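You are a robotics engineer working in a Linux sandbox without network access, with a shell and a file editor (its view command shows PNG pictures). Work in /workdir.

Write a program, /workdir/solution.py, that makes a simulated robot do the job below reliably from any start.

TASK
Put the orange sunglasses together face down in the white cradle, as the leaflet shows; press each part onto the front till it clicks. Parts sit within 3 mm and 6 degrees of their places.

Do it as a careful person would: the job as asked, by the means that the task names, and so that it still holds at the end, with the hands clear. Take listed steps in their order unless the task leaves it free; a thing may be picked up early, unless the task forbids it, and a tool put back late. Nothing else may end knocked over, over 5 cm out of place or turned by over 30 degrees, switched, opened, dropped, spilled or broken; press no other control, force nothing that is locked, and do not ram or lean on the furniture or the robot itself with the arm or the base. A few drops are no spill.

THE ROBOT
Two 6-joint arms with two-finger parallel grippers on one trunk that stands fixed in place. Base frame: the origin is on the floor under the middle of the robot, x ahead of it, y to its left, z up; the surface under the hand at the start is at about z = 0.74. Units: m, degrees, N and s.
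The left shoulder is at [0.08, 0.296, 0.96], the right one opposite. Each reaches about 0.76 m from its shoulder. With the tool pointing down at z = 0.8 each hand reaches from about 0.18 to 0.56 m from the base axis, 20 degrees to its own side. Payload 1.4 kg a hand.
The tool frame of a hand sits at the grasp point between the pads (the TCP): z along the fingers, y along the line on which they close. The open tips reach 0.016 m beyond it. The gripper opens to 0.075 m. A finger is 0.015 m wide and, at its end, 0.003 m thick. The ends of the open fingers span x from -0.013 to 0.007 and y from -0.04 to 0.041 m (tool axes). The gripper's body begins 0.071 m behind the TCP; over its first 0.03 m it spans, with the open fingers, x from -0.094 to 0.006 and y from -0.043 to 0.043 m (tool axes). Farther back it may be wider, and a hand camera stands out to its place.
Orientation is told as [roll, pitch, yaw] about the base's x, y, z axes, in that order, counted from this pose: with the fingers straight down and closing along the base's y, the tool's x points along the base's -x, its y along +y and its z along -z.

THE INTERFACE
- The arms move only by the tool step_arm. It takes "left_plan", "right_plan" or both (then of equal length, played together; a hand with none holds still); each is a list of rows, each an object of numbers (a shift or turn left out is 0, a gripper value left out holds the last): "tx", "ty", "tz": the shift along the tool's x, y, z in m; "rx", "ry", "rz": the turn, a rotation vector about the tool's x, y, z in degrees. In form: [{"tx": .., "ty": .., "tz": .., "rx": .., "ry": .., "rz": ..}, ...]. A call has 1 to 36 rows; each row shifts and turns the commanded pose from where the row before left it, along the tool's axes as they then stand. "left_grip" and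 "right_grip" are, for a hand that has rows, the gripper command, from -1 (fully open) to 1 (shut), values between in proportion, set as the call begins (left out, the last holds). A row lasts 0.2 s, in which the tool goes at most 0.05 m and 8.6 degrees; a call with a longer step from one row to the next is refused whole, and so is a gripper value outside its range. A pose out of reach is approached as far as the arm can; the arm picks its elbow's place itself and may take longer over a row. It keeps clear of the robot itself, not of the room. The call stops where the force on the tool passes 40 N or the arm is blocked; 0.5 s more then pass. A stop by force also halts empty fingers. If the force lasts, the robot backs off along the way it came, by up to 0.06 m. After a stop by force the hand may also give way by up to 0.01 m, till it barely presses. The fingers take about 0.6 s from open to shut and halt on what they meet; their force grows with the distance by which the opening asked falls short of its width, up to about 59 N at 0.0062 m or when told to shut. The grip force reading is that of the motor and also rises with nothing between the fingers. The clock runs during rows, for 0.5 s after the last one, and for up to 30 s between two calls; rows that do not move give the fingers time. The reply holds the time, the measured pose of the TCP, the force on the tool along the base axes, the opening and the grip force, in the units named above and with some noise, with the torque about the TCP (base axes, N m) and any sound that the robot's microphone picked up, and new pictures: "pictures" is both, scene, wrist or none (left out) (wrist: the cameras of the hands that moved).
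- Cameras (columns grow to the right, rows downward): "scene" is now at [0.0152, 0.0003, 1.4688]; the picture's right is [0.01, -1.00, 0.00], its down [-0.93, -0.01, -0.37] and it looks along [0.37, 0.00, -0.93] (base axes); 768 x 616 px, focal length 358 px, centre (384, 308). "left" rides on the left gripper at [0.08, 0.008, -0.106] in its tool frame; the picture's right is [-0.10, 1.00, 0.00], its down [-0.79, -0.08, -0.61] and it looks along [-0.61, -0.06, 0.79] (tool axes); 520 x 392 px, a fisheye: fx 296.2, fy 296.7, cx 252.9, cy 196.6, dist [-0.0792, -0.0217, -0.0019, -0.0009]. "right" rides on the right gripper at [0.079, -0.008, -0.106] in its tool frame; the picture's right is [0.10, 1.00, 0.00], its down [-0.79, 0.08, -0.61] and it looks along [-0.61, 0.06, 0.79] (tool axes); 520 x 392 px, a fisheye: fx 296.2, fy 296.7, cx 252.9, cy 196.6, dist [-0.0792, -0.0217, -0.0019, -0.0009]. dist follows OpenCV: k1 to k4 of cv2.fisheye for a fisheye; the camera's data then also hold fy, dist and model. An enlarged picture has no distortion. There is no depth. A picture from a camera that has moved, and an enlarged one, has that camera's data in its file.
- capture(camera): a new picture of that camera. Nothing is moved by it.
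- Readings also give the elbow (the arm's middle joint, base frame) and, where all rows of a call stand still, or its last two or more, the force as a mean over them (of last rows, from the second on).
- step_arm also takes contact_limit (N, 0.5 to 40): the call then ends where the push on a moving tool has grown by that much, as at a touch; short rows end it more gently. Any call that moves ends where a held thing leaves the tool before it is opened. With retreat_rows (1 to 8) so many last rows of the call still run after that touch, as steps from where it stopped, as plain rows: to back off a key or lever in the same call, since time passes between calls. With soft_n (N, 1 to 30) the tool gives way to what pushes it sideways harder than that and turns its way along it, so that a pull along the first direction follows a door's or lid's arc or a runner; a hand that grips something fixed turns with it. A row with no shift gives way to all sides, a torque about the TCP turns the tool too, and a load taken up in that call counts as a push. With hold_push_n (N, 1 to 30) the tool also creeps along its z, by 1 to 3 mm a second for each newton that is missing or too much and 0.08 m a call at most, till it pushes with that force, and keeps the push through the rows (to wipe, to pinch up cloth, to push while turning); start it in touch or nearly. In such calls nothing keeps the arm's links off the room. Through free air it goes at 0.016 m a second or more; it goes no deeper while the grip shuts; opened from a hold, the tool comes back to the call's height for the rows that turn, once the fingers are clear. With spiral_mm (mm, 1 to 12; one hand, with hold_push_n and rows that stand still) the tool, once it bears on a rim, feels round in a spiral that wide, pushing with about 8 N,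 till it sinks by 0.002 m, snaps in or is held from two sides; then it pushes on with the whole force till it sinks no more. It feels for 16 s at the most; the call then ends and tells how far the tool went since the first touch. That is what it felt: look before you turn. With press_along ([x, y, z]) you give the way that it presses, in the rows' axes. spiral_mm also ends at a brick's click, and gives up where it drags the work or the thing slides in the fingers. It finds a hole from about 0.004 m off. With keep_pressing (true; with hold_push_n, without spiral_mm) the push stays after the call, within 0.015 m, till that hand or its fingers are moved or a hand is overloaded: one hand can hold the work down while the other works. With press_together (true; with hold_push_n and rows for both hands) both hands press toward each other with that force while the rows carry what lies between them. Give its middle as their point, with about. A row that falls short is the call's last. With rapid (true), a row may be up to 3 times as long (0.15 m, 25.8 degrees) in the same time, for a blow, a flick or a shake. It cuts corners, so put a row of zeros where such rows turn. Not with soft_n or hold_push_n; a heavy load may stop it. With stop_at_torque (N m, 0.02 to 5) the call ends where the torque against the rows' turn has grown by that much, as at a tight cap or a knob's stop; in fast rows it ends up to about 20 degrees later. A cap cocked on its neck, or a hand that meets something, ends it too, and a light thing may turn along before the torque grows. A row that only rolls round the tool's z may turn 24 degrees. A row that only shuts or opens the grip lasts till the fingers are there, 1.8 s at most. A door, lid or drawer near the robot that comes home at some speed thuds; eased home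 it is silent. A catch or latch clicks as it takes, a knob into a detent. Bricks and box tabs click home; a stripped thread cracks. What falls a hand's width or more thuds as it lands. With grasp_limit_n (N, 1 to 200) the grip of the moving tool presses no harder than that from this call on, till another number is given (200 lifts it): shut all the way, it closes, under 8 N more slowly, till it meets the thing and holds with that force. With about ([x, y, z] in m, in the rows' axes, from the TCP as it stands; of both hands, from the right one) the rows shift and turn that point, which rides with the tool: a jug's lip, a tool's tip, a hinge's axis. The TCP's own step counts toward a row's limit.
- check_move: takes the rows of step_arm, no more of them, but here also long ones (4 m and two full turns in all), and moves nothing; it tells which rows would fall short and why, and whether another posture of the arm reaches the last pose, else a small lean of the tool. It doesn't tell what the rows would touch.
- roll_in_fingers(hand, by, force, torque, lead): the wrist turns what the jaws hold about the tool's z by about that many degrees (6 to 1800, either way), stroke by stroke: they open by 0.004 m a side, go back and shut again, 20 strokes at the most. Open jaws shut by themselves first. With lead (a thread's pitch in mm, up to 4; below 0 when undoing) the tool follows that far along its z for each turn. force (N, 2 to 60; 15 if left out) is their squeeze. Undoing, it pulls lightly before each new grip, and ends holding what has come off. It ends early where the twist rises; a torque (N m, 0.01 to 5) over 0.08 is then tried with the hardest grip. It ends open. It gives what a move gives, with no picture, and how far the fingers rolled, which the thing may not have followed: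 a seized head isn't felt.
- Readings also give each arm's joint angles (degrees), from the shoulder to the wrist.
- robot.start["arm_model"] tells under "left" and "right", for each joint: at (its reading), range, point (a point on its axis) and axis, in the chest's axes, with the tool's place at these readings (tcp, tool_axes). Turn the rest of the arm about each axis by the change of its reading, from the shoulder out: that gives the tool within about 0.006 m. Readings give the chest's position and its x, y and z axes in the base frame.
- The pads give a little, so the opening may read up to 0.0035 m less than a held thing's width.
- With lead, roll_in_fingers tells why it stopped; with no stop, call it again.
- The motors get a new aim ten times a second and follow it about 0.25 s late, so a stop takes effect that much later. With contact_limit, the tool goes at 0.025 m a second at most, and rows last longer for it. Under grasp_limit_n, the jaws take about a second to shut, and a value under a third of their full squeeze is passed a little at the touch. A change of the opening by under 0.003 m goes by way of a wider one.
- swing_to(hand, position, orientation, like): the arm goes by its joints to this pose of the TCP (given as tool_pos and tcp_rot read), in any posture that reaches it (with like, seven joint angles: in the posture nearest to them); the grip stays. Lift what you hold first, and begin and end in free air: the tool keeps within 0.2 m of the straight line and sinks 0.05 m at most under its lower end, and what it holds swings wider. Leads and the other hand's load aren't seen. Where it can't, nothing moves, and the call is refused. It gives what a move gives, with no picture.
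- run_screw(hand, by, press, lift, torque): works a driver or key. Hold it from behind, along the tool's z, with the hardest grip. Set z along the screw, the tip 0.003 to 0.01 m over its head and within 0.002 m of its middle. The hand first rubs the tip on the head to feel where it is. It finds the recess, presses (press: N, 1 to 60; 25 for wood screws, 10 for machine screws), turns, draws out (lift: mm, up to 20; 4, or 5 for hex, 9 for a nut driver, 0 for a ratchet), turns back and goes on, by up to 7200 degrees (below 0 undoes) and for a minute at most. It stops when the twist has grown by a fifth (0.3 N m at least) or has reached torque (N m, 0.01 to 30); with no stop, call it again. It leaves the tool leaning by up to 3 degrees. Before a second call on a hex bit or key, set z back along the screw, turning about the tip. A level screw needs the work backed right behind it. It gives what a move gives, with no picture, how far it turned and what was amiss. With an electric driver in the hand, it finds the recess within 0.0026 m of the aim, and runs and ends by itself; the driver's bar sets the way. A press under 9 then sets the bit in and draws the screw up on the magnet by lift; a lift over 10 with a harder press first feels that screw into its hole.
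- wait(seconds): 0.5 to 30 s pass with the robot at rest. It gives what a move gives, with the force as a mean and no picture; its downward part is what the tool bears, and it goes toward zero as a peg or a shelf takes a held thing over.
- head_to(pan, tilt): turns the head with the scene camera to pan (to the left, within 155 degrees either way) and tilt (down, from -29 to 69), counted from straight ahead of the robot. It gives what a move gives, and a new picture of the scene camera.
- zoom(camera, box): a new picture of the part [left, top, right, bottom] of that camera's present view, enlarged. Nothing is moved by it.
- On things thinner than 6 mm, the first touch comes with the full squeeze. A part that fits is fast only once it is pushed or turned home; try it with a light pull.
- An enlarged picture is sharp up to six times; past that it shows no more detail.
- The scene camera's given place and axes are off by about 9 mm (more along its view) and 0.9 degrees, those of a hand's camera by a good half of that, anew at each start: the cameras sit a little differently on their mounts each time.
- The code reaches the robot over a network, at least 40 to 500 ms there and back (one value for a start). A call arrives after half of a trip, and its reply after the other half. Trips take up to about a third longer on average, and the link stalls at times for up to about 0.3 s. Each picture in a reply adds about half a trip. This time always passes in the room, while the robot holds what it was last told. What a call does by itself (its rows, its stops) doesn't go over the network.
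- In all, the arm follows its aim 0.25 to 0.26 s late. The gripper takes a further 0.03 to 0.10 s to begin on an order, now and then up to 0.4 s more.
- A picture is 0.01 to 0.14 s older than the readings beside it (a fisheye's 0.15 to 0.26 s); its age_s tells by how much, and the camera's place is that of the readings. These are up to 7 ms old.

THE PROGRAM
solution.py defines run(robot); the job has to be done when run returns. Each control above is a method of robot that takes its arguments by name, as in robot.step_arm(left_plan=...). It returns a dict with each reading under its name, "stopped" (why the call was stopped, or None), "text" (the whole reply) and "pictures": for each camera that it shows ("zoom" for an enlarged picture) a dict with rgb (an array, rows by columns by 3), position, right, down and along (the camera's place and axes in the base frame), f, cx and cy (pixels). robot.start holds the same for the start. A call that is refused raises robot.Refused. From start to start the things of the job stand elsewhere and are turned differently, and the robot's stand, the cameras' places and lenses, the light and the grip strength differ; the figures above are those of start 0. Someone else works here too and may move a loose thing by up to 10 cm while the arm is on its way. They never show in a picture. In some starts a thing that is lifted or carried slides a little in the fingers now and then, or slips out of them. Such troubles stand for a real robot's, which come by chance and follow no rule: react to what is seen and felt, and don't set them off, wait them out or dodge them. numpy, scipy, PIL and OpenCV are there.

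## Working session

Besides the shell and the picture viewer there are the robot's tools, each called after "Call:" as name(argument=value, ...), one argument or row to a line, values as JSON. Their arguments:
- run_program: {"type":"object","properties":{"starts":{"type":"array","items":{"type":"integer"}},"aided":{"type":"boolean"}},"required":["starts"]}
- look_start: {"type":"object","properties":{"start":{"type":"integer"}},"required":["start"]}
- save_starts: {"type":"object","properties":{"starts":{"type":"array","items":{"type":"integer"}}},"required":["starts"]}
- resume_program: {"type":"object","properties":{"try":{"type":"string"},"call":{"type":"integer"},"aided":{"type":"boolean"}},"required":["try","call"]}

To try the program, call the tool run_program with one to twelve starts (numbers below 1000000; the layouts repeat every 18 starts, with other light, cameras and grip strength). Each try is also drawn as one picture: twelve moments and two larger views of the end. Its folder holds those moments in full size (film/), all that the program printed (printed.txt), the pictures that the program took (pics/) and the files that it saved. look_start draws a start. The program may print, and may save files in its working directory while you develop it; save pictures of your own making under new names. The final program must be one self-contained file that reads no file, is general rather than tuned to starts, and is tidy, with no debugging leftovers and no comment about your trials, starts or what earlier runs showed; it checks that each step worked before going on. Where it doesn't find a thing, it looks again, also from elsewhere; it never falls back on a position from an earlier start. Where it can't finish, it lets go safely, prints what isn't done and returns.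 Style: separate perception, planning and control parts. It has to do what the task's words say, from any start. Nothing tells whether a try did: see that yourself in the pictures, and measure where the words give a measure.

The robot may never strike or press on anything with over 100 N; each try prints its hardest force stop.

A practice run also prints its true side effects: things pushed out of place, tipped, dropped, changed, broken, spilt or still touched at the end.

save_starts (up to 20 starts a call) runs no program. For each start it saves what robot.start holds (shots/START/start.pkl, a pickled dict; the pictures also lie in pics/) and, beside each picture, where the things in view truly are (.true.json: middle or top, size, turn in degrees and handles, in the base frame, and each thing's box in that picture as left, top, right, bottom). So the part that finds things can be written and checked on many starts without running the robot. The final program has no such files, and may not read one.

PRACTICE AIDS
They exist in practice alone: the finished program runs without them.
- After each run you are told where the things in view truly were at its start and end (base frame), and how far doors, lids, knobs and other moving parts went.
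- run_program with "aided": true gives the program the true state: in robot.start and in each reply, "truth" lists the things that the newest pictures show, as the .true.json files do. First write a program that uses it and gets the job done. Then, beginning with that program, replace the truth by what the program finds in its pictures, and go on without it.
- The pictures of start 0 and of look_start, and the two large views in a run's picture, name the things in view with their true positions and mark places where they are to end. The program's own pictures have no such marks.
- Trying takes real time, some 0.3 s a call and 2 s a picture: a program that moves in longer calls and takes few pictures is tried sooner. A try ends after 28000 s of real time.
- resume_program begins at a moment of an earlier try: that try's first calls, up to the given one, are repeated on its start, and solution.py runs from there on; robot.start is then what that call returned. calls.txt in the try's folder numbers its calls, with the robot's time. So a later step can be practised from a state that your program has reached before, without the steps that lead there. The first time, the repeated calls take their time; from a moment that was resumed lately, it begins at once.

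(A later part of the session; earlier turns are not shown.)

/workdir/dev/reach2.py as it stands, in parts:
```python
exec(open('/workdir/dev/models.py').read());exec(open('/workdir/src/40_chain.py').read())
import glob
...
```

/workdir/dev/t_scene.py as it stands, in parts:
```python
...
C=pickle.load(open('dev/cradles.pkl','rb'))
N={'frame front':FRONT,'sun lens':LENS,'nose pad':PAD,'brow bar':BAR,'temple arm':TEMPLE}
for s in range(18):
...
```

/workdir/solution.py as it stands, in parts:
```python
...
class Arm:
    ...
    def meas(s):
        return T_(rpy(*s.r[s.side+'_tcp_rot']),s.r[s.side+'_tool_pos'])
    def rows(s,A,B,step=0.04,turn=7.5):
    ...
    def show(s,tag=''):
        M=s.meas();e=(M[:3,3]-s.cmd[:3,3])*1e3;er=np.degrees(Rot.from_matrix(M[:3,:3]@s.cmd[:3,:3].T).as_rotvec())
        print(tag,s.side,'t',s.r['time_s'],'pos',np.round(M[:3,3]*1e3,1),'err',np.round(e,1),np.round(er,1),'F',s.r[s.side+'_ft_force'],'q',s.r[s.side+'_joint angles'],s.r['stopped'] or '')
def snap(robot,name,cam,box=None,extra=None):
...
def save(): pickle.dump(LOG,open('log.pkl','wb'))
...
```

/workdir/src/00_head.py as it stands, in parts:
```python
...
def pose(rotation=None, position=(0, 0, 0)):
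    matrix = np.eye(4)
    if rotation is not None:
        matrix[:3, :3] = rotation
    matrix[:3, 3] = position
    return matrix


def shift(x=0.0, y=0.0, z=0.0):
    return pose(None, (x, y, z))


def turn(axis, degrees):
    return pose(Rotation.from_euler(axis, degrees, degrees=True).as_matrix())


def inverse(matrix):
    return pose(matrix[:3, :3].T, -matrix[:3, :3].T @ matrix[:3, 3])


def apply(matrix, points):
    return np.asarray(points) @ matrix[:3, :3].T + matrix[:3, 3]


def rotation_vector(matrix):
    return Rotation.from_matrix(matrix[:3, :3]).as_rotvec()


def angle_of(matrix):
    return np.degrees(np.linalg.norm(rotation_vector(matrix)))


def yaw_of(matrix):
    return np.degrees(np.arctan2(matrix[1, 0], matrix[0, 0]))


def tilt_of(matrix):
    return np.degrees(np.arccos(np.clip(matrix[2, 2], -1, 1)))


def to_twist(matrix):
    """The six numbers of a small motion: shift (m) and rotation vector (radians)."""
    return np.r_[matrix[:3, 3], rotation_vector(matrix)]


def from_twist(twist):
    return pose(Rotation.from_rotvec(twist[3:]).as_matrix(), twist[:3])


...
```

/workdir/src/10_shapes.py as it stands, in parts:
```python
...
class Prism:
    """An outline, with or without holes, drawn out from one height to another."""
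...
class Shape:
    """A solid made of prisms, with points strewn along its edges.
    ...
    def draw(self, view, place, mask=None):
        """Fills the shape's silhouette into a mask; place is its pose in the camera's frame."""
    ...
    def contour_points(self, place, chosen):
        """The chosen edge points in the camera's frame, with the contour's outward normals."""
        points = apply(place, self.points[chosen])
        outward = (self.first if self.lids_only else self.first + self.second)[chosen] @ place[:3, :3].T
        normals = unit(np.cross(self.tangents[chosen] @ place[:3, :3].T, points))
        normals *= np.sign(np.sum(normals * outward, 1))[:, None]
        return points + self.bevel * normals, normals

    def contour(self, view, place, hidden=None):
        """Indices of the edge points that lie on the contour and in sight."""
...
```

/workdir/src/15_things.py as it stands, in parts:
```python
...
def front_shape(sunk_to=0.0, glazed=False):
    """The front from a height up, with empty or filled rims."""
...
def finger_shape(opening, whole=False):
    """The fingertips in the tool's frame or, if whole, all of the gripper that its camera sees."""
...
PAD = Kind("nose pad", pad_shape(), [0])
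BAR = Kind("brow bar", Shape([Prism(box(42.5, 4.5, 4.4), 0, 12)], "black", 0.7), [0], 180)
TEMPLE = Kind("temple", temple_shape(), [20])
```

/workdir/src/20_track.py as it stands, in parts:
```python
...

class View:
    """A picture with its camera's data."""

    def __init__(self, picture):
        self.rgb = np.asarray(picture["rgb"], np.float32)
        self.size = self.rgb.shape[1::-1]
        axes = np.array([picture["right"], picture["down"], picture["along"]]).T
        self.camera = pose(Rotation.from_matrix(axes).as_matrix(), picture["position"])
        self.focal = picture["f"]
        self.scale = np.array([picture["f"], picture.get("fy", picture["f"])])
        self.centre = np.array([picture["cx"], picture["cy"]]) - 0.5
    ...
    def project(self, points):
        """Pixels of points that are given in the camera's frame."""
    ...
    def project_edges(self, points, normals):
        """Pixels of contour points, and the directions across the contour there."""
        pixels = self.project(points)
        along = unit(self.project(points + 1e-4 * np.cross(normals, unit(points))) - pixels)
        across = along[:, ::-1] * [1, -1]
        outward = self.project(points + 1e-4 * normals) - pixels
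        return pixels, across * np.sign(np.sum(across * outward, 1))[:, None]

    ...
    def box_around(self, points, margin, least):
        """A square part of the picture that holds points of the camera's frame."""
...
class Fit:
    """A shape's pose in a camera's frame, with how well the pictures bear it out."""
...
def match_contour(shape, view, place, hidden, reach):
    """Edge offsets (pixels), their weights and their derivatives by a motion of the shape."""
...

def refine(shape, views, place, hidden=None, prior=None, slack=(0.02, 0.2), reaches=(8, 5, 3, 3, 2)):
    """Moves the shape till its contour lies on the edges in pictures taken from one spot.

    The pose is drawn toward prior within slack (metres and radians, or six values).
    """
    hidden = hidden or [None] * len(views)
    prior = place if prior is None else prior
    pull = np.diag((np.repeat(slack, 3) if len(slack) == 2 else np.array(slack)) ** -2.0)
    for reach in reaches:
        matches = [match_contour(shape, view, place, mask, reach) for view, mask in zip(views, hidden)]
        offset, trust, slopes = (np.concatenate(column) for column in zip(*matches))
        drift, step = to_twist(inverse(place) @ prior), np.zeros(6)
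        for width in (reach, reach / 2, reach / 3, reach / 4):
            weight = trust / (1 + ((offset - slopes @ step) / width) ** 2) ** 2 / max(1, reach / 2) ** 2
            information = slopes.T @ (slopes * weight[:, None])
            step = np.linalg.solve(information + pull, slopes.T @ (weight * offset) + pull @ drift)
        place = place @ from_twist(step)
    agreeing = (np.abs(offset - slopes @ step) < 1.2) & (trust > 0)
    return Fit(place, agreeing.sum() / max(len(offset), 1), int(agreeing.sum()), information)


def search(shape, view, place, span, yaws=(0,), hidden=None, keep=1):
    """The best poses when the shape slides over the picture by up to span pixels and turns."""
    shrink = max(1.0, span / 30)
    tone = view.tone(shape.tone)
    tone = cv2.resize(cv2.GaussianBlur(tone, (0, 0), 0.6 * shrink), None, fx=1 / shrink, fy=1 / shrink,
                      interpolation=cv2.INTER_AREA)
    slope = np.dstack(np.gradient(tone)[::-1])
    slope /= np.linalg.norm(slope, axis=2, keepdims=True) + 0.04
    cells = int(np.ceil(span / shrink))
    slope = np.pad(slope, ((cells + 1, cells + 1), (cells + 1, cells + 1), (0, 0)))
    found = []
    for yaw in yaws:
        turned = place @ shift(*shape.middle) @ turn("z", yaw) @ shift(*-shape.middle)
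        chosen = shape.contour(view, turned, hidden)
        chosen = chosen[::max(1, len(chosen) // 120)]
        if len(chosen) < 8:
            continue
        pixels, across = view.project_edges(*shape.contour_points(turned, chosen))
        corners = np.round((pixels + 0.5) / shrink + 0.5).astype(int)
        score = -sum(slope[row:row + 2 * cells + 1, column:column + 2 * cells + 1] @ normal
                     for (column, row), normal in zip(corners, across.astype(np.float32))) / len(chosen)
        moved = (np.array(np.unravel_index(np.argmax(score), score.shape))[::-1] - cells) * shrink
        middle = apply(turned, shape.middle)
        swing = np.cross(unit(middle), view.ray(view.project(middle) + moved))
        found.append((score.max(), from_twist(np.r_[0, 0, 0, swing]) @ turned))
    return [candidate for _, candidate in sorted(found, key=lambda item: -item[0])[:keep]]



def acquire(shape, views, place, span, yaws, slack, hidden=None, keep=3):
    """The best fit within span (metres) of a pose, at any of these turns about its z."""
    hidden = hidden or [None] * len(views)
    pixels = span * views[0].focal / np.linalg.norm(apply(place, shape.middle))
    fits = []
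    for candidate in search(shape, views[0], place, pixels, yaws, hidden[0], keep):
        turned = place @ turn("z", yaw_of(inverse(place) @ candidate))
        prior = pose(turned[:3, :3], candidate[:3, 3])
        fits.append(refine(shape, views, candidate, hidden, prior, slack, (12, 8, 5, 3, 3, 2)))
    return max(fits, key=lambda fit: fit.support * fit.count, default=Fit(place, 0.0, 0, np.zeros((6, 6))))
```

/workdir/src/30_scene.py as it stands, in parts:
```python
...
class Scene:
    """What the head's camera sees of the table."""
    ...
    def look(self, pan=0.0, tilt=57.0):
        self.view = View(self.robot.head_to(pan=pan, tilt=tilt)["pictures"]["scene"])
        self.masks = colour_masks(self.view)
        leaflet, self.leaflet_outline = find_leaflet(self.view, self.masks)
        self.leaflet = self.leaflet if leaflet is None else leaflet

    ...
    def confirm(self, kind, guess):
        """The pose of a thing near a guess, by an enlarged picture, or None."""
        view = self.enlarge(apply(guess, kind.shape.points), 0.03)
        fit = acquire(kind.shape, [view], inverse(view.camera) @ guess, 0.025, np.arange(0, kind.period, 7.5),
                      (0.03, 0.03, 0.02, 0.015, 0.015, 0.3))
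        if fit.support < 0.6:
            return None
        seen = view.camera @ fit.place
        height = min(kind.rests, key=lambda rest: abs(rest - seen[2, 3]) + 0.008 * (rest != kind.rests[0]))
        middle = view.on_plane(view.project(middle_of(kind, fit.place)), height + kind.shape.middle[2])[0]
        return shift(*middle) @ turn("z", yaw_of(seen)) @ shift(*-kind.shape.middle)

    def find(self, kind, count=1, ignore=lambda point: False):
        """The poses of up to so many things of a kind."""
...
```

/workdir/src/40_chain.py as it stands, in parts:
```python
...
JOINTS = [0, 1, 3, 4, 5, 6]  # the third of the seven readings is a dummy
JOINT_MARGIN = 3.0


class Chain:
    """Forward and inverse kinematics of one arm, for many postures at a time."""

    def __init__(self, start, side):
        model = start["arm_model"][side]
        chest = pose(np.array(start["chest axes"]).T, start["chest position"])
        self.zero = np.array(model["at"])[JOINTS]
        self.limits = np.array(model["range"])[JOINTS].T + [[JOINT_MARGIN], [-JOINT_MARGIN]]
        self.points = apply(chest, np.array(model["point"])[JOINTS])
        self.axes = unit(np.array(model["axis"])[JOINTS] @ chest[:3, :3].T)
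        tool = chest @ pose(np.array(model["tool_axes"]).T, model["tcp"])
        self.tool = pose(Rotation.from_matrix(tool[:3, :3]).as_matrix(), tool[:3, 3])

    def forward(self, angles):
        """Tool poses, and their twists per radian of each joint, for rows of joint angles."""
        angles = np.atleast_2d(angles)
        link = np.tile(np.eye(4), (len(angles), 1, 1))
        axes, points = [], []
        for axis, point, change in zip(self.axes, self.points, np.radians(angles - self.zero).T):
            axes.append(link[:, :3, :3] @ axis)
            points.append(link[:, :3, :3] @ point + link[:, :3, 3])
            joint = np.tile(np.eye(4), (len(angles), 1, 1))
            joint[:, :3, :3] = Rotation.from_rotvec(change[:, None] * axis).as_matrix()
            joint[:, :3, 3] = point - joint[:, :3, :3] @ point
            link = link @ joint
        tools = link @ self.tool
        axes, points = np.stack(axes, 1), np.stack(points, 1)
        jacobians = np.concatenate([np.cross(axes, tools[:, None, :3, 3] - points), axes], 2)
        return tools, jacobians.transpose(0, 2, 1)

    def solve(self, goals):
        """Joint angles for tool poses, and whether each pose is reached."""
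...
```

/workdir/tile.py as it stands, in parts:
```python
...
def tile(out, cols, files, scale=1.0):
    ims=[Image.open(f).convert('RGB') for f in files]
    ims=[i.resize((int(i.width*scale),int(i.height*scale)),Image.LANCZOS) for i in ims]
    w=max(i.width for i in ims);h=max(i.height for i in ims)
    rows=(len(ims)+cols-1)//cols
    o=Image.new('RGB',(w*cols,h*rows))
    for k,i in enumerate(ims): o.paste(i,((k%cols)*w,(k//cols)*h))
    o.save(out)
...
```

```bash
cd /workdir && python3 - <<'EOF'
s=open('src/40_chain.py').read()
s=s.replace('''    """Forward and inverse kinematics of one arm, for many postures at a time."""
''','''    """Forward and inverse kinematics of one arm, for many postures at a time.

    Its errors are what the hand camera has shown so far: an offset of each joint (radians)
    and a level shift between the arm and the scene camera (metres).
    """
''')
s=s.replace('''        self.points = apply(chest''','''        self.limits[0, 2] = LEAST_ELBOW_BEND
        self.points = apply(chest''')
s=s.replace("JOINT_MARGIN = 3.0\n","JOINT_MARGIN, LEAST_ELBOW_BEND = 3.0, 22.0\n")
s=s.replace('''tool[:3, 3])

    def forward''','''tool[:3, 3])
        self.errors = np.zeros(8)
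        self.doubt = np.diag(np.r_[np.radians([1, 1, 1.5, 3, 3, 3]), 0.015, 0.015] ** 2)

    def forward''')
s=s.replace("def forward(self, angles):","def forward(self, angles, as_read=False):")
s=s.replace('''        link = np.tile(np.eye(4), (len(angles), 1, 1))
''','''        errors = self.errors * (not as_read)
        link = np.tile(shift(*errors[6:]), (len(angles), 1, 1))
''')
s=s.replace("np.radians(angles - self.zero).T):","(np.radians(angles - self.zero) + errors[:6]).T):")
s+='''
    def correction(self, angles):
        """What turns the tool's pose as read into its true pose, near this posture."""
        return self.forward(angles)[0][0] @ inverse(self.forward(angles, as_read=True)[0][0])

    def learn(self, angles, seen, known, spread):
        """Updates the errors from a thing seen at one pose that is known, within spread, at another."""
        (tool,), (jacobian,) = self.forward(angles)
        jacobian[:3] += np.cross(jacobian[3:].T, seen[:3, 3] - tool[:3, 3]).T
        slopes = np.c_[jacobian, np.eye(6)[:, :2]]
        miss = np.r_[known[:3, 3] - seen[:3, 3], rotation_vector(known @ inverse(seen))]
        expected = slopes @ self.doubt @ slopes.T + spread
        expected += np.diag(np.maximum(miss ** 2 / 4 - np.diag(expected), 0) * 20)  # disbelieves outliers
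        gain = self.doubt @ slopes.T @ np.linalg.inv(expected)
        self.errors = self.errors + gain @ miss
        self.doubt = self.doubt - gain @ slopes @ self.doubt + np.diag([0.003] * 6 + [0.001] * 2) ** 2
'''
open('src/40_chain.py','w').write(s)
EOF
cat > src/45_plan.py <<'EOF'

# ======================================================================================
# Planning: grips and routes
# ======================================================================================

DOWN = pose([[0, -1, 0], [-1, 0, 0], [0, 0, -1]])  # the tool over a part, its camera toward the part's -y
FINGER_CORNER = np.array([0.007, 0.0, 0.016])  # the lowest corner of a leaning fingertip
CLUTTER_Z = TABLE_Z + 0.04  # all but the temples and the leaflet lie under this height
LIFT = 0.028
SEATS = {  # the parts' places on the front, and how deep each goes in
    FRONT: ([np.eye(4)], WALL_Z * MM),
    LENS: ([shift(side * LENS_X * MM, 0, LEDGE_Z * MM) for side in SIDES], 0.002),
    PAD: ([shift(0, 0.0115, FACE_Z * MM)], 0.006),
    BAR: ([shift(0, 0.026, FACE_Z * MM)], 0.006),
    TEMPLE: ([shift(-side * 0.0675, 0.015, SOCKET_Z * MM) for side in SIDES], TANG * MM),
}


def raised(place, height):
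    return shift(z=height) @ place


class Grip:
    """A way to hold a part: the tool's pose in the part's frame, and the openings (metres)."""

    def __init__(self, heading, lean, forward, height, width, clearance, standoff=0.045):
        self.lean, self.width, self.opening = lean, width * MM, (width + 2 * clearance) * MM
        self.tool = (turn("z", heading) @ shift(0, forward * MM, height * MM) @ DOWN
                     @ turn("y", -lean) @ shift(*-FINGER_CORNER))
        self.standoff = self.tool @ shift(z=-standoff)


def grips_of(kind, lean):
    """The grips on a kind of part, with the fingers leaning away from the hand's camera."""
    sin, cos = np.sin(np.radians(lean)), np.cos(np.radians(lean))
    if kind is FRONT and lean <= 25:  # by the bridge, through the rims
        return [Grip(heading, lean, 0.1 * lean - 5.5, 0.3, 21, 6) for heading in (0, 180)]
    if kind is LENS and lean <= 25:  # by its long edges
        return [Grip(heading, lean, 0.1 * lean - 7.5, 0.8, 41, 6) for heading in (90, -90)]
    if kind is PAD and lean <= 40:  # by its body, short of the legs
        return [Grip(0, lean, 9 * sin / cos - 4, 3.5, 12.9, 7), Grip(180, lean, -8, 3.5, 12.9, 9)]
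    if kind is BAR and lean <= 40:  # beside its middle, where the nose pad leaves room
        return [Grip(heading, lean, 9 + 9.5 * sin / cos, 3.5, 9, 7) for heading in (90, -90)]
    if kind is TEMPLE and lean >= 10:  # as low as its hook allows
        return [Grip(heading, lean, 8 * sin - 7 * cos, 74 - 7 * sin - 8 * cos, 4.7, 13, 0.085)
                for heading in (0, 180)]
    return []


def hand_boxes(opening):
    """Boxes round the fingertips, the fingers, the body, the wrist and the camera (tool frame)."""
    half = opening / 2
    return [np.array(box) for box in (
        [[-0.015, -half - 0.005, 0.005], [0.008, half + 0.005, 0.016]],
        [[-0.035, -half - 0.010, -0.015], [0.008, half + 0.010, 0.005]],
        [[-0.075, -half - 0.025, -0.058], [0.008, half + 0.025, -0.015]],
        [[-0.096, -0.050, -0.280], [0.012, 0.050, -0.056]],
        [[0.012, -0.025, -0.135], [0.105, 0.025, -0.088]])]


def corners_of(box):
    return np.array([[x, y, z] for x in box[:, 0] for y in box[:, 1] for z in box[:, 2]])


def leaflet_points(foot):
    across, up = np.meshgrid(np.linspace(-0.5, 0.5, 22), np.linspace(0, 1, 15))
    points = np.stack([across * LEAFLET_WIDTH, up * LEAFLET_DEPTH / 2, up * LEAFLET_HEIGHT], -1)
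    return apply(foot, points.reshape(-1, 3))


def gap_to(obstacles, tools, boxes):
    """For each pose of the tool, the least distance from its boxes to the obstacles' points."""
    gaps = np.ones(len(tools))
    if len(obstacles):
        local = ((obstacles[None] - tools[:, None, :3, 3]) @ tools[:, :3, :3]).astype(np.float32)
        for low, high in np.float32(boxes):
            outside = np.maximum(np.maximum(low - local, local - high), 0)
            gaps = np.minimum(gaps, np.sqrt(np.einsum("tpc,tpc->tp", outside, outside).min(1)))
    return gaps


def height_to_spare(tools, boxes):
    """How far the boxes keep over the low things, but for a cone round each end of the way."""
    corners = np.vstack([corners_of(box) for box in boxes])
    paths = corners @ tools[:, :3, :3].transpose(0, 2, 1) + tools[:, None, :3, 3]
    floor = np.full(paths.shape[:2], CLUTTER_Z + 0.012)
    for end in (paths[0], paths[-1]):
        away = np.linalg.norm(paths[..., :2] - end[:, :2], axis=2)
        floor = np.minimum(floor, end[:, 2] - 0.003 + 1.2 * np.maximum(away - 0.015, 0))
    return (paths[..., 2] - floor).min()


def between(postures, step):
    """Postures along straight lines through the given ones, at most step degrees apart."""
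    legs = [np.linspace(a, b, int(np.abs(b - a).max() / step) + 2)[1:] for a, b in zip(postures, postures[1:])]
    return np.vstack([postures[0], *legs])


def plan_route(chain, start, goal, boxes, obstacles):
    """The lowest way from one posture to another that keeps clear of everything, or None."""
    def detour(part, shoulder, elbow):
        return np.clip(start + part * (goal - start) + [0, -shoulder, elbow, shoulder - elbow, 0, 0], *chain.limits)

    routes = [[start, goal]] + [[start, detour(ease, shoulder, elbow), detour(1 - ease, shoulder, elbow), goal]
                                for shoulder, elbow in DETOURS for ease in (0.15, 0.0)]
    ends = gap_to(obstacles, chain.forward([start, goal])[0], boxes)
    for wanted in (0.03, 0.012):
        for route in routes:
            tools = chain.forward(between(route, 2.0))[0]
            from_ends = np.linalg.norm(tools[:, None, :3, 3] - tools[[0, -1], :3, 3], axis=2)
            needed = np.minimum(wanted, (0.7 * ends + 0.3 * from_ends).min(1))
            if height_to_spare(tools, boxes) >= 0 and np.all(gap_to(obstacles, tools, boxes) >= needed):
                return route
    return None


DETOURS = sorted(((shoulder, elbow) for shoulder in (2, 5, 8, 12, 18, 26, 36, 48) for elbow in (-12, 0, 10, 22, 36, 52)),
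                 key=lambda item: item[0] + 0.3 * abs(item[1] - 0.5 * item[0]))


def ease_of(chain, tools, opening, obstacles):
    """For groups of tool poses, the degrees to spare in the joints; below zero where one won't do."""
    angles, reached = chain.solve(tools)
    flat = tools.reshape(-1, 4, 4)
    spare = np.minimum(angles - chain.limits[0], chain.limits[1] - angles).min(1)
    spare[~reached] = -1
    spare[reached] -= 1000 * (gap_to(obstacles, flat[reached], hand_boxes(opening)) < 0.012)
    return spare.reshape(tools.shape[:-2]).min(-1)


class Transfer:
    """A hand and a grip that can take a part from one pose to another."""

    def __init__(self, hand, grip, source, cost):
        self.hand, self.grip, self.source, self.cost = hand, grip, source, cost


def plan_transfer(hands, kind, source, target, obstacles):
    """The most upright transfer that is within reach and clear of the obstacles, or None."""
    options = [(grip, source @ turn("z", flip)) for lean in range(0, 55, 5) for grip in grips_of(kind, lean)
               for flip in range(0, 360, kind.period)]
    tools = np.array([[tool for place in (start, target)
                       for tool in (place @ grip.tool, raised(place @ grip.tool, LIFT), place @ grip.standoff)]
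                      for grip, start in options])
    transfers = [Transfer(hand, grip, start, grip.lean + 0.8 * max(0, 8 - spare))
                 for hand in hands
                 for (grip, start), spare in zip(options, ease_of(hand.chain, tools, options[0][0].opening, obstacles))
                 if spare >= 0]
    return min(transfers, key=lambda transfer: transfer.cost, default=None)
EOF
cat > src/50_hand.py <<'EOF'

# ======================================================================================
# Control: one arm with its gripper
# ======================================================================================

FULL_OPENING = 0.0752
STILL = {"tz": 0.0}
SWING = np.array([1.4, 0, 0, 0, 1.4, 1.4])  # takes up the play and friction of the joints that a lift leaves alone


class Trouble(Exception):
    """A step did not work out; the job looks again and retries."""


def row_between(start, end):
    step = inverse(start) @ end
    return dict(zip(("tx", "ty", "tz", "rx", "ry", "rz"),
                    map(float, np.r_[step[:3, 3], np.degrees(rotation_vector(step))])))


def rows_between(start, end, step):
    """Rows along a straight line, each at most step metres long."""
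    twist = to_twist(inverse(start) @ end)
    count = int(max(np.linalg.norm(twist[:3]) / step, np.linalg.norm(twist[3:]) / (3 * step))) + 1
    places = [start @ from_twist(twist * part) for part in np.linspace(0, 1, count + 1)]
    return [row_between(a, b) for a, b in zip(places, places[1:])]


class Hand:
    """Moves one tool. Poses are true ones, as far as the chain's errors are known."""

    def __init__(self, robot, side):
        self.robot, self.side = robot, side
        self.chain = Chain(robot.start, side)
        self.reply = robot.start

    def reading(self, name):
        return self.reply[f"{self.side}_{name}"]

    @property
    def angles(self):
        return np.array(self.reading("joint angles"))[JOINTS]

    @property
    def read_tool(self):
        rotation = Rotation.from_euler("xyz", self.reading("tcp_rot"), degrees=True).as_matrix()
        return pose(rotation @ np.diag([-1.0, 1.0, -1.0]), self.reading("tool_pos"))

    @property
    def tool(self):
        return self.chain.correction(self.angles) @ self.read_tool

    def as_read(self, goal):
        return inverse(self.chain.correction(self.chain.solve(goal)[0])) @ goal

    def play(self, rows, opening=None, **options):
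        """Runs rows till they end or the robot stops them; tells why it stopped."""
        if opening is not None:
            options[f"{self.side}_grip"] = float(np.clip(1 - 2 * opening / FULL_OPENING, -1, 1))
        for first in range(0, len(rows), 36):
            self.reply = self.robot.step_arm(**{f"{self.side}_plan": rows[first:first + 36]}, **options)
            if self.reply["stopped"]:
                break
        return self.reply["stopped"]

    def play_freely(self, rows, **options):
        stopped = self.play(rows, **options)
        if stopped:
            raise Trouble(f"the {self.side} hand was stopped: {stopped}")

    def follow(self, route, opening=None):
        """Goes through postures."""
        tools = self.chain.forward(between(route, 3.5), as_read=True)[0]
        rows = [row for a, b in zip(tools, tools[1:]) for row in rows_between(a, b, 0.045)]
        self.play_freely(rows + [STILL] * 2, opening=opening)

    def glide(self, *goals, step=0.008):
        """Goes along straight lines."""
        places = [self.read_tool] + [self.as_read(goal) for goal in goals]
        self.play_freely([row for a, b in zip(places, places[1:]) for row in rows_between(a, b, step)] + [STILL] * 2)

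    def approach(self, goal, rise):
        """Rows that come down on a goal from the same side in every joint, so that friction repeats."""
        top = self.as_read(raised(goal, rise))
        angles = self.chain.solve(raised(goal, rise))[0]
        here, aside = self.chain.forward(np.vstack([angles, angles + SWING]), as_read=True)[0]
        aside = top @ inverse(here) @ aside
        over = raised(self.read_tool, max(0.0, top[2, 3] - self.read_tool[2, 3]))
        return (rows_between(self.read_tool, over, 0.012) + rows_between(over, aside, 0.02) + [STILL]
                + rows_between(aside, top, 0.02) + [STILL] + rows_between(top, self.as_read(goal), 0.004))

    def miss(self, goal, point=(0, 0, 0)):
        """How far a point of the tool lies from where it would be at a goal."""
        return apply(self.tool, point) - apply(goal, point)

    def settle(self, goal, rise=0.01, tolerance=0.0006, point=(0, 0, 0), tries=4):
        """Comes down on a goal again and again till the readings agree with it."""
        for _ in range(tries):
            self.play_freely(self.approach(goal, rise) + [STILL] * 2)
            if np.linalg.norm(self.miss(goal, point)) < tolerance and angle_of(inverse(self.tool) @ goal) < 0.5:
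                break

    def open_to(self, opening):
        self.play([STILL] * 4, opening=opening)

    def shut(self, force):
        self.play([STILL] * 8, opening=0.0, grasp_limit_n=force)
        return self.reading("opening")

    def press(self, force, **options):
        """Pushes straight down."""
        down = (-UP @ self.tool[:3, :3]).tolist()
        return self.play([STILL] * 6, hold_push_n=force, press_along=down, **options)
EOF
cat > src/35_eye.py <<'EOF'

# ======================================================================================
# Perception: measuring with a hand's camera
# ======================================================================================

class Eye:
    """The camera of a hand."""

    def __init__(self, robot, hand):
        self.robot, self.hand = robot, hand
        self.optics = View(robot.start["pictures"][hand.side])
        self.given_mount = inverse(hand.read_tool) @ self.optics.camera
        self.mount = self.given_mount

    def capture(self):
        return View(self.robot.capture(camera=self.hand.side)["pictures"][self.hand.side])

    def enlarge(self, points, margin):
        """An enlarged picture of points that are given in the base frame."""
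        box = self.optics.box_around(apply(inverse(self.hand.tool @ self.mount), points), margin, 80)
        return View(self.robot.zoom(camera=self.hand.side, box=box)["pictures"]["zoom"])

    def camera(self, view):
        """The true pose from which a picture was just taken."""
        return self.hand.chain.correction(self.hand.angles) @ view.camera @ inverse(self.given_mount) @ self.mount

    def covered(self, view, held=None):
        """A mask of what the gripper hides, and the part (shape, pose in the tool's frame) in it."""
        tool = inverse(self.mount)
        mask = finger_shape(self.hand.reading("opening") + 0.0005, whole=True).draw(view, tool)
        if held:
            held[0].draw(view, tool @ held[1], mask)
        return cv2.dilate(mask, cv2.getStructuringElement(cv2.MORPH_ELLIPSE, (2 * int(2 + view.focal / 200) + 1,) * 2))

    def calibrate(self, opening_views):
        """Finds how the camera sits on the hand, from pictures of the fingertips at several openings."""
        shapes = [finger_shape(opening) for opening, _ in opening_views]
        views = [view for _, view in opening_views]
        given = inverse(self.given_mount)
        roots = [Shape([Prism(box(60, 70), -60, -24)], "black").draw(view, given) for view in views]
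        best = None
        for start in search(shapes[0], views[0], given, 0.016 * views[0].focal / 0.14, hidden=roots[0]):
            start = pose(given[:3, :3], start[:3, 3])
            best = refine_together([(shape, view, None) for shape, view in zip(shapes, views)], start, given,
                                   (0.005, 0.006), (20, 12, 8, 5, 3, 3, 2))
        self.mount = inverse(best.place)
        return best
EOF
cat dev/fit3.py | head -50; ls dev; cat dev/an5.py | head -40
```

```text
exec(open('/workdir/dev/models.py').read())
G=[];p=dict(PG)
for st in range(12):
    L=pickle.load(open(f'runs/009_start{st}/log.pkl','rb'))[:8];r=pickle.load(open(f'shots/{st}/start.pkl','rb'))
    for s in('left','right'):
        P=[q for q in L if q['cam']==s];V=[View(q) for q in P];O=[q['extra'] for q in P]
        N=inverse(View(r['pictures'][s]).camera)@tool_of(r,s)
        S=fingers(p,O[0]);pl=search(S,V[0],N,40)[0];pl=pose(N[:3,:3],pl[:3,3])
        G.append([V,O,N,pl])
free=['xf0','sl','t0','z1','t1','t2','i1','i2','xn2','i0','bev'];p0=dict(p)
def hid(S,v,pl):
    m=np.zeros(v.size[::-1],np.uint8);m[int(v.project(apply(pl,[.007,0,-.024]))[1]):]=1;return m
for it,reach in enumerate([14,12,10,8,6,5,4,3,3,3]):
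    n=len(free);H=np.eye(n)/4;g=np.array([(p0[k]-p[k])/4 for k in free]);res=[];cache={};upd=[]
    for Gi in G:
        V,O,N,pl=Gi;A=[];B=[];r=[];w=[]
        for v,o in zip(V,O):
            if o not in cache: S=fingers(p,o);cache[o]=S,[fingers({**p,k:p[k]+.02},o,S.counts) for k in free]
            S,D=cache[o];h=hid(S,v,pl);ch=S.contour(v,pl,h);off,tr,sl=match_contour(S,v,pl,h,reach);px,ac=v.project_edges(*S.contour_points(pl,ch))
            B.append(np.stack([np.sum((v.project(d.contour_points(pl,ch)[0])-px)*ac,1)/0.02 for d in D],1));A.append(sl);r.append(off);w.append(0.1*tr/(1+(off/(reach/2))**2)**2)
        A,B,r,w=map(np.concatenate,(A,B,r,w));res.append(np.median(np.abs(r)))
        pull=np.diag(np.repeat([.004,.006],3)**-2.);dr=to_twist(inverse(pl)@N)
        AA=np.linalg.inv(A.T@(A*w[:,None])+pull);AB=A.T@(B*w[:,None]);ga=A.T@(w*r)+pull@dr
        H+=B.T@(B*w[:,None])-AB.T@AA@AB;g+=B.T@(w*r)-AB.T@AA@ga;upd.append((AA,AB,ga))
    d=np.linalg.solve(H,g)*(it>1)
    for k,x in zip(free,d):p[k]+=float(x)
    for Gi,(AA,AB,ga) in zip(G,upd):Gi[3]=Gi[3]@from_twist(AA@(ga-AB@d))
print(np.round(res,2));print({k:round(v,2) for k,v in p.items()})
E=np.array([to_twist(inverse(g[2])@g[3]) for g in G])*np.repeat([1e3,57.3],3);print(np.round(E,1)[:6],E.mean(0).round(2),E.std(0).round(2))
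print(G[0][1])
sheet([overlay(G[a][0][b],fingers(p,G[a][1][b]),G[a][3]) for a,b in[(0,0),(3,1),(4,2)]],'abc','pics/t1.png',3,520)
an1.py
an2.py
an3.py
an4.py
an5.py
bar.pkl
base0.py
col.py
cradle.pkl
cradles.pkl
fit2.py
fit3.py
fit4.py
fit_front.py
front.pkl
lens.pkl
lib.py
models.py
pad.pkl
reach.py
reach2.py
rect.py
sheet.py
t_scene.py
temple.pkl
exec(open('/workdir/dev/models.py').read())
S=cradle(dict(PC,g=1.09,cx=87.9,cy0=-39.8,cy1=46.0,cr=7.9,slot=18.1))
out={}
for s in range(18):
    st=pickle.load(open(f'shots/{s}/start.pkl','rb'));v=View(st['pictures']['scene']);Ci=inverse(v.camera)
    th={t['name']:t for c in('scene','left','right') for t in json.load(open(f'shots/{s}/pics/000_{c}.true.json'))['things']}
    best=None
    for pl in search(S,v,Ci@flat([.45,.05,.76],-90),29,(-20,-10,0,10,20),keep=2)+search(S,v,Ci@flat([.45,.05,.76],-90),80,(-20,-10,0,10,20),keep=2):
        W=v.camera@pl;o=v.camera[:3,3];p=o+(W[:3,3]-o)*(0.76-o[2])/(W[2,3]-o[2])
        f=refine(S,[v],Ci@flat(p,yaw_of(W)),slack=(.03,.03,.002,.01,.01,.2),reaches=(5,4,3,3,2,2))
        if best is None or f.support>best.support:best=f
    W=v.camera@best.place;out[s]=W
    print(s,round(best.support,2),np.round(W[:3,3],3),round(yaw_of(W)),'rL %.2f rR %.2f'%(np.hypot(W[0,3]-.06,W[1,3]-.3),np.hypot(W[0,3]-.06,W[1,3]+.3)),[th[k]['centre'][:2]+[th[k]['yaw']] for k in th if k=='leaflet'])
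pickle.dump(out,open('dev/cradles.pkl','wb'))
```

```bash
cd /workdir && python3 - <<'EOF'
s=open('src/20_track.py').read()
i=s.index('def refine(');j=s.index('def search(')
s=s[:i]+'''def refine(sights, place, prior, slack, reaches=(8, 5, 3, 3, 2)):
    """Moves a thing till its contour lies on the edges in pictures that were taken from one spot.

    Each sight is a shape, a view and a mask of what is hidden in it. The pose is drawn toward
    prior within slack: three lengths and three angles (radians) in the thing's frame.
    """
    pull = np.diag(np.array(slack) ** -2.0)
    for reach in reaches:
        matches = [match_contour(shape, view, place, hidden, reach) for shape, view, hidden in sights]
        offset, trust, slopes = (np.concatenate(column) for column in zip(*matches))
        drift, step = to_twist(inverse(place) @ prior), np.zeros(6)
        for width in (reach, reach / 2, reach / 3, reach / 4):
            weight = EDGE_WEIGHT * trust / (1 + ((offset - slopes @ step) / width) ** 2) ** 2 / max(1, reach / 3)
            information = slopes.T @ (slopes * weight[:, None])
            step = np.linalg.solve(information + pull, slopes.T @ (weight * offset) + pull @ drift)
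        place = place @ from_twist(step)
    agreeing = (np.abs(offset - slopes @ step) < 1.3) & (trust > 0)
    return Fit(place, agreeing.sum() / max(len(offset), 1), int(agreeing.sum()), information)


'''+s[j:]
i=s.index('def acquire(')
s=s[:i]+'''def acquire(sights, place, span, yaws, slack, keep=3):
    """The best fit within span (metres) of a pose, at any of these turns about its z."""
    shape, view, hidden = sights[0]
    pixels = span * view.focal / np.linalg.norm(apply(place, shape.middle))
    fits = []
    for candidate in search(shape, view, place, pixels, yaws, hidden, keep):
        turned = place @ turn("z", yaw_of(inverse(place) @ candidate))
        prior = shift(*apply(candidate, shape.middle)) @ pose(turned[:3, :3]) @ shift(*-shape.middle)
        fits.append(refine(sights, prior, prior, slack, (16, 12, 8, 5, 3, 3, 2)))
    return max(fits, key=lambda fit: fit.support * fit.count, default=Fit(place, 0.0, 0, np.zeros((6, 6))))
'''
s=s.replace('''

class View:''','''EDGE_WEIGHT = 0.3  # neighbouring edge points err together, so each counts for less than one


class View:''',1).replace("}\nEDGE_WEIGHT","}\nEDGE_WEIGHT")
open('src/20_track.py','w').write(s)
s=open('src/30_scene.py').read()
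s=s.replace('''acquire(kind.shape, [view], inverse(view.camera) @ guess, 0.025, np.arange(0, kind.period, 7.5),
                      (0.03''','''acquire([(kind.shape, view, None)], inverse(view.camera) @ guess, 0.025,
                      np.arange(0, kind.period, 7.5), (0.03''')
open('src/30_scene.py','w').write(s)
s=open('src/35_eye.py').read()
i=s.index('    def calibrate(')
s=s[:i]+'''    def finger_sight(self):
        """An enlarged picture of the fingertips as they stand, with their roots masked."""
        given = inverse(self.given_mount)
        tips = np.array([[0.007, -0.042, 0.016], [0.007, 0.042, 0.016], [0.007, 0.0, -0.024]])
        box = self.optics.box_around(apply(given, tips), 0.012, 80)
        view = View(self.robot.zoom(camera=self.hand.side, box=box)["pictures"]["zoom"])
        roots = np.zeros(view.size[::-1], np.uint8)
        roots[int(view.project(apply(given, tips[2]))[1]):] = 1
        return finger_shape(self.hand.reading("opening")), view, roots

    def calibrate(self, sights):
        """Finds how the camera sits on the hand from sights of the fingers; tells whether it did."""
        given = inverse(self.given_mount)
        slack = (0.004,) * 3 + (0.006,) * 3
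        first = acquire(sights[:1], given, 0.016, (0,), slack)
        fit = refine(sights, first.place, given, slack, (14, 10, 8, 5, 3, 3, 2))
        if fit.support > 0.6:
            self.mount = inverse(fit.place)
        return fit.support > 0.6

    def learn(self, camera, fit, known, spread):
        """Corrects the arm's model by a fit of a thing whose pose is known within spread."""
        axes = np.kron(np.eye(2), (camera @ fit.place)[:3, :3])
        doubt = np.linalg.inv(fit.information / 10 + np.eye(6)) + np.diag(np.array(spread) ** 2)
        self.hand.chain.learn(self.hand.angles, camera @ fit.place, known, axes @ doubt @ axes.T)

    def locate(self, shape, expected, span, yaws=(0,), tilt=0.015, known=None):
        """The pose of a level thing within span of where it is expected, or None."""
        view = self.enlarge(apply(expected, shape.points), span + 0.008)
        camera = self.camera(view)
        fit = acquire([(shape, view, self.covered(view))], inverse(camera) @ expected, span, yaws,
                      (0.02, 0.02, 0.003 + span / 4, tilt, tilt, 0.3))
        if fit.support < 0.55 or fit.count < 40:
            return None
        if known is not None:
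            self.learn(camera, fit, known, (0.006, 0.006, 0.003, 0.01, 0.01, 0.02))
        return self.camera(view) @ fit.place
'''
open('src/35_eye.py','w').write(s)
EOF
cat > dev/hook.py <<'EOF'

# ---------------------------------------------------------------- development only
import pickle as _pk, time as _tm, traceback as _tb
from PIL import Image as _Im
_FITS=[];_N=[0];_T0=[0]
def tw(M): return np.round(to_twist(M)*[1e3,1e3,1e3,57.3,57.3,57.3],1)
def pw(M): return f"({M[0,3]*1e3:.1f},{M[1,3]*1e3:.1f},{M[2,3]*1e3:.1f} yaw {yaw_of(M):.1f} tilt {tilt_of(M):.1f})"
class _Proxy:
    def __init__(s,r): s._r=r;s.start=r.start;s.Refused=r.Refused;s.truth=r.start.get('truth');s.log=open('trace.txt','w')
    def __getattr__(s,n):
        f=getattr(s._r,n)
        def g(**k):
            r=f(**k);_N[0]+=1
            for c,p in (r.get('pictures') or {}).items(): p['tag']=f'{_N[0]:03d}_{c}'
            if r.get('truth'): s.truth=r['truth']
            if n not in('zoom','capture','head_to'):
                sd='left' if 'left_plan' in k else 'right'
                extra=[l for l in r['text'].split('\n') if not l.startswith(('left_','right_','time_s','chest','head','truth'))]
                print(_N[0],n,sd,{a:(len(b) if a.endswith('plan') else np.round(b,2).tolist()) for a,b in k.items()},'t',r['time_s'],r.get(sd+'_tool_pos'),r.get(sd+'_ft_force'),r.get(sd+'_opening'),r.get(sd+'_grip_force'),r['stopped'],extra,file=s.log,flush=True)
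            return r
        return g
_vi=View.__init__
def _vinit(s,p): _vi(s,p);s.tag=p.get('tag','000')
View.__init__=_vinit
_refine=refine;_acquire=acquire;_depth=[0]
def _record(sights,fit,prior,slack):
    ims=[]
    for v in {id(x[1]):x[1] for x in sights}.values():
        im=v.rgb.astype(np.uint8).copy()
        for sh,vv,h in sights:
            if vv is v:
                px,_=v.project_edges(*sh.contour_points(fit.place,sh.contour(v,fit.place,h)))
                for u in px: cv2.circle(im,tuple(np.round(u*8).astype(int)),6,(0,255,255),-1,cv2.LINE_AA,3)
        cv2.putText(im,f'{len(_FITS)} {v.tag} {fit.support:.2f} {fit.count}',(4,24),0,.8,(255,255,0),2);ims.append(im)
    w=sum(i.shape[1] for i in ims);out=np.zeros((max(i.shape[0] for i in ims),w,3),np.uint8);x=0
    for i in ims: out[:i.shape[0],x:x+i.shape[1]]=i;x+=i.shape[1]
    _Im.fromarray(out).save(f'fit_{len(_FITS):03d}.jpg',quality=88)
    _FITS.append(dict(tags=[x[1].tag for x in sights],tones=[x[0].tone for x in sights],place=fit.place,prior=prior,slack=slack,support=fit.support,count=fit.count,hidden=[None if x[2] is None else np.packbits(x[2]>0) for x in sights]))
def refine(sights,place,prior,slack,*a,**k):
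    f=_refine(sights,place,prior,slack,*a,**k)
    if not _depth[0]:_record(sights,f,prior,slack)
    return f
def acquire(sights,place,span,yaws,slack,*a,**k):
    _depth[0]+=1
    try: f=_acquire(sights,place,span,yaws,slack,*a,**k)
    finally:_depth[0]-=1
    _record(sights,f,place,slack);return f
_run=run
def run(robot):
    try: _run(_Proxy(robot))
    except Exception: _tb.print_exc(file=__import__('sys').stdout)
    finally: _pk.dump(_FITS,open('fits.pkl','wb'))
def note(*a): print(f'[{_N[0]}|f{len(_FITS)-1}]',*a)
EOF
cat > dev/exp1.py <<'EOF'

NAMES={'frame front':FRONT,'sun lens':LENS,'nose pad':PAD,'brow bar':BAR,'temple arm':TEMPLE}
SEATED=front_shape(2.2)
def run(robot):
    hands=[Hand(robot,s) for s in('left','right')];none=np.zeros((0,3))
    for h,sg in zip(hands,SIDES):
        h.eye=Eye(robot,h);h.park=h.chain.solve(shift(.22,sg*.5,.96)@turn('z',-90)@DOWN)[0][0]
        h.follow([h.angles,h.park])
    for h in hands[:1]:
        sights=[]
        for o in(0.0752,0.038,0.012):
            h.open_to(o);sights.append(h.eye.finger_sight())
        note('calib',h.eye.calibrate(sights),tw(inverse(h.eye.given_mount)@h.eye.mount))
    S=Scene(robot);S.look();P={}
    for k,n in((CRADLE,1),(FRONT,1),(LENS,2),(PAD,1),(BAR,1),(TEMPLE,2)):
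        P[k]=S.find(k,n);note(k.name,[pw(p) for p in P[k]])
    obstacles=np.vstack([leaflet_points(S.leaflet)]+[apply(p,TEMPLE.shape.points[::20]) for p in P[TEMPLE]])
    cradle=P[CRADLE][0];h=hands[0]
    def travel(goal,opening,extra=[]):
        q,ok=h.chain.solve(goal);route=plan_route(h.chain,h.angles,q[0],hand_boxes(max(opening or 0,h.reading('opening')))+extra,obstacles)
        h.follow(route,opening);note('travel',ok,len(route),np.round(h.miss(goal)*1e3,1))
    travel(cradle@turn('z',-25)@DOWN@turn('y',-10)@shift(-.01,0,-.09),0.0752)
    for sp in(.05,.01):
        c=h.eye.locate(CRADLE.shape,cradle,sp,(-8,-4,0,4,8),0.06,cradle);note('cradle',pw(c),np.round(h.chain.errors*np.r_[[57.3]*6,1e3,1e3],1))
    work=cradle
    for kind,source,seat in [(FRONT,P[FRONT][0],np.eye(4))]+[(LENS,p,s) for p,s in zip(P[LENS],SEATS[LENS][0])]:
        depth=SEATS[kind][1]
        t=plan_transfer([h],kind,source,work@seat,obstacles);g=t.grip;note(kind.name,'lean',g.lean)
        travel(t.source@g.standoff,g.opening)
        place=h.eye.locate(kind.shape,t.source,.03,(-8,-4,0,4,8),known=t.source);note('seen',pw(place),np.round(h.chain.errors*np.r_[[57.3]*6,1e3,1e3],1))
        h.settle(raised(place@g.tool,.012),tolerance=.001);note('hover',np.round(h.miss(raised(place@g.tool,.012))*1e3,1))
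        place=h.eye.locate(kind.shape,place,.006);note('seen',pw(place))
        h.settle(place@g.tool,.015,tries=2);note('grasp',tw(inverse(place@g.tool)@h.tool))
        place=h.eye.locate(kind.shape,place,.004);note('seen',pw(place),tw(inverse(place@g.tool)@h.tool))
        held=inverse(h.tool)@place
        note('width',h.shut(30))
        h.glide(raised(h.tool,LIFT))
        def measure(held,views):
            m=inverse(h.eye.mount)
            f=refine([(kind.shape,v,h.eye.covered(v)) for v in views],m@held,m@held,(.002,.002,.001,.03,.03,.05),(16,12,8,5,3,3,2))
            note('held',round(f.support,2),tw(inverse(held)@h.eye.mount@f.place));return h.eye.mount@f.place
        held=measure(held,[h.eye.enlarge(apply(h.tool@held,kind.shape.points),.01)])
        pts=apply(held,kind.shape.points)
        travel(raised(work@seat@inverse(held),LIFT),None,[np.array([pts.min(0),pts.max(0)])])
        for i in range(3):
            views=[h.eye.capture(),h.eye.enlarge(np.vstack([apply(work@seat,kind.shape.points),apply(h.tool@held,kind.shape.points)]),.015)]
            held=measure(held,views);cam=h.eye.camera(views[1]);masks=[h.eye.covered(v,(kind.shape,held)) for v in views]
            f=acquire([(CRADLE.shape,v,m) for v,m in zip(views,masks)],inverse(cam)@work,.015,(0,),(.02,.02,.01,.03,.03,.1));note('cradle',round(f.support,2),pw(cam@f.place))
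            if kind is not FRONT:
                f2=refine([(SEATED,v,m) for v,m in zip(views,masks)],f.place,f.place,(.002,.002,.002,.03,.03,.03));note('front',round(f2.support,2),tw(inverse(f.place)@f2.place));f=f2
            work=cam@f.place;goal=work@seat@inverse(held);note('off',tw(inverse(work@seat)@h.tool@held))
            if i<2: h.settle(raised(goal,depth+.003),point=held[:3,3]);note('settled',tw(inverse(work@seat)@h.tool@held))
        h.play(h.approach(raised(goal,-.001),depth+.012)+[STILL]*2);note('down',tw(inverse(work@seat)@h.tool@held),h.reading('ft_force'))
        note(h.press(6),tw(inverse(work@seat)@h.tool@held),h.reading('ft_force'))
        h.open_to(g.width+.008);note('open',tw(inverse(work@seat)@h.tool@held))
        h.glide(raised(h.tool,LIFT))
        h.eye.capture();h.eye.enlarge(apply(work@seat,kind.shape.points),.015)
        if kind is LENS:
            h.open_to(0.0);G=work@seat@Grip(yaw_of(inverse(work@seat)@h.tool@inverse(DOWN)),g.lean,-5,4,0,0).tool
            h.settle(raised(G,.004),tries=2)
            for F in(5,10,20,30):
                note('press',F,h.press(F),tw(inverse(G)@h.tool),h.reading('ft_force'),[k for k in h.reply if 'sound' in k])
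            h.glide(raised(h.tool,LIFT));h.open_to(0.06);h.eye.enlarge(apply(work@seat,kind.shape.points),.015)
EOF
cat > build.sh <<'EOF'
#!/bin/bash
# usage: build.sh [experiment.py] | build.sh final
cd /workdir
if [ "$1" = final ]; then cat src/*.py > solution.py
elif [ -n "$1" ]; then cat src/[0-8]*.py "$1" dev/hook.py > solution.py
else cat src/*.py dev/hook.py > solution.py; fi
python3 -m py_compile solution.py && wc -l solution.py
EOF
chmod +x build.sh; ./build.sh dev/exp1.py
```

```text
1119 solution.py
```

Call:
run_program(
  starts=[0],
  aided=true,
)

```text
start 0: the program ran to its end; ended at 232 s after 131 calls; force stops 0; side effects: none; picture: runs/011_start0/film.png
truly, at the start (base frame, m): frame front middle [0.533, 0.283, 0.771], turned -83.0 degrees; sun lens middle [0.328, 0.321, 0.766], turned -62.0 degrees; sun lens middle [0.371, 0.242, 0.766], turned -62.0 degrees; nose pad middle [0.365, -0.057, 0.746], turned 61.0 degrees; brow bar middle [0.561, 0.12, 0.746], turned 107.0 degrees; temple arm middle [0.478, -0.18, 0.82], turned -94.0 degrees; temple arm middle [0.474, -0.24, 0.82], turned -94.0 degrees; lens holder middle [0.349, 0.281, 0.752], turned -62.0 degrees; frame rest middle [0.53, 0.283, 0.752], turned -83.0 degrees; temple holder middle [0.485, -0.21, 0.75], turned -94.0 degrees
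truly, at the end (base frame, m): frame front middle [0.46, 0.051, 0.769], turned -90.0 degrees; sun lens middle [0.457, 0.085, 0.767], turned 87.0 degrees; sun lens middle [0.457, 0.016, 0.767], turned -93.0 degrees; nose pad middle [0.365, -0.057, 0.746], turned 61.0 degrees; brow bar middle [0.561, 0.12, 0.746], turned 107.0 degrees; temple arm middle [0.478, -0.18, 0.82], turned -94.0 degrees; temple arm middle [0.474, -0.24, 0.82], turned -94.0 degrees; frame rest middle [0.53, 0.283, 0.752], turned -83.0 degrees; lens holder middle [0.349, 0.281, 0.752], turned -62.0 degrees; temple holder middle [0.485, -0.21, 0.75], turned -94.0 degrees; leaflet middle [0.752, -0.045, 0.873], turned -89.0 degrees
  0.3  1.1 -0.3]
[65|f29] off [ 1.5 -0.7  6.5 -0.  -0.2 -0.6]
[69|f29] settled [-1.1 -0.6  5.4 -0.2  0.2  0. ]
[71|f30] held 0.95 [-0.3  0.   0.   0.2 -1.   0. ]
[71|f31] cradle 0.76 (459.4,51.8,761.9 yaw -89.7 tilt 0.3)
[71|f32] front 0.62 [-0.8 -0.4  2.7 -0.4  1.  -0.6]
[71|f32] off [-1.7 -0.7  4.7  0.8 -0.7  0.4]
[72|f32] down [ 0.3 -0.1  0.4 -0.   0.1  0.2] [-2.0, 0.8, 4.1]
[73|f32] None [ 0.1 -0.1 -0.  -0.   0.1  0.2] [2.0, -4.1, 7.6]
[74|f32] open [ 0.7  3.6  0.   0.8 -0.1 -0.1]
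[81|f32] press 5 None [-0.1  0.3  2.4  0.2 -0.2  0.1] [2.2, -1.7, 7.1] []
[82|f32] press 10 None [-0.1  0.2  3.3  0.1 -0.1  0.1] [-3.1, 1.3, 11.1] []
[83|f32] press 20 None [ 0.7 -0.3  5.  -0.1  0.2  0.2] [0.0, -4.1, 22.2] []
[84|f32] press 30 None [ 1.9 -2.2  9.   0.   0.9  0.3] [-2.7, -2.1, 27.8] []
[87|f32] lens lean 0
[89|f32] travel [ True] 4 [-2.2  0.6 -0. ]
[90|f33] seen (328.2,321.9,762.6 yaw 119.0 tilt 0.1) [ 0.4 -0.  -0.4 -2.   1.8 -2.6 -8.9 -3.6]
[92|f33] hover [-0.2  0.4  0.4]
[93|f34] seen (328.0,320.9,763.1 yaw 118.7 tilt 0.2)
[95|f34] grasp [ 0.3 -0.5 -0.1 -0.   0.3  0.1]
[96|f35] seen (328.2,321.0,762.5 yaw 118.6 tilt 0.7) [ 0.2 -0.1 -0.7  0.3  0.8  0.1]
[97|f35] width 0.0398
[99|f36] held 0.79 [ 0.  -0.4  0.2 -0.  -0.2  0.2]
[101|f36] travel [ True] 2 [-0.5 -2.5  1.8]
[103|f37] held 0.87 [ 0.4 -0.1  0.1  1.6  0.5  0.6]
[103|f38] cradle 0.97 (457.5,50.5,763.1 yaw -90.3 tilt 0.2)
[103|f39] front 0.49 [-0.6 -0.1  4.2 -0.2 -1.2  0.5]
[103|f39] off [ 2.4  1.3 28.4  1.2  2.1  0. ]
[107|f39] settled [ 0.9 -0.   4.9  0.5  0.  -0.1]
[109|f40] held 0.88 [-0.1  0.1  0.2  0.5  0.1 -0.4]
[109|f41] cradle 0.97 (459.1,52.0,762.3 yaw -89.9 tilt 0.3)
[109|f42] front 0.51 [-1.7 -0.4  2.2  0.3  1.3 -0. ]
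[109|f42] off [ 3.1 -1.2  6.6  0.6 -2.3 -0.2]
[113|f42] settled [-0.6 -0.5  5.6 -0.2  0.1  0. ]
[115|f43] held 0.88 [-0.3  0.1  0.   0.1 -0.6 -0.2]
[115|f44] cradle 0.96 (458.9,52.1,762.3 yaw -89.9 tilt 0.2)
[115|f45] front 0.42 [-0.7  0.3  0.1  0.1  0.1  0.3]
[115|f45] off [-1.7 -0.8  8.4  0.2  0.5 -0.5]
[116|f45] down [ 0.2  0.9  0.6  0.2  0.1 -0.1] [-4.9, 2.4, 6.5]
[117|f45] None [ 0.1  0.8  0.6  0.2  0.1 -0.1] [-4.9, 1.1, 7.2]
[118|f45] open [-0.6 -2.7  1.1 -0.3  0.4  0. ]
[125|f45] press 5 None [-0.8 -0.2  0.9  0.  -0.1  0.1] [2.7, -2.7, 9.1] []
[126|f45] press 10 None [-0.8 -0.3  1.3 -0.1 -0.   0.1] [-1.3, 0.0, 9.5] []
[127|f45] press 20 None [-0.  -0.7  3.2 -0.1  0.4  0.2] [1.5, -3.3, 22.6] []
[128|f45] press 30 None [ 1.5 -2.9  7.1  0.2  1.   0.2] [-4.7, -1.5, 28.9] []
```

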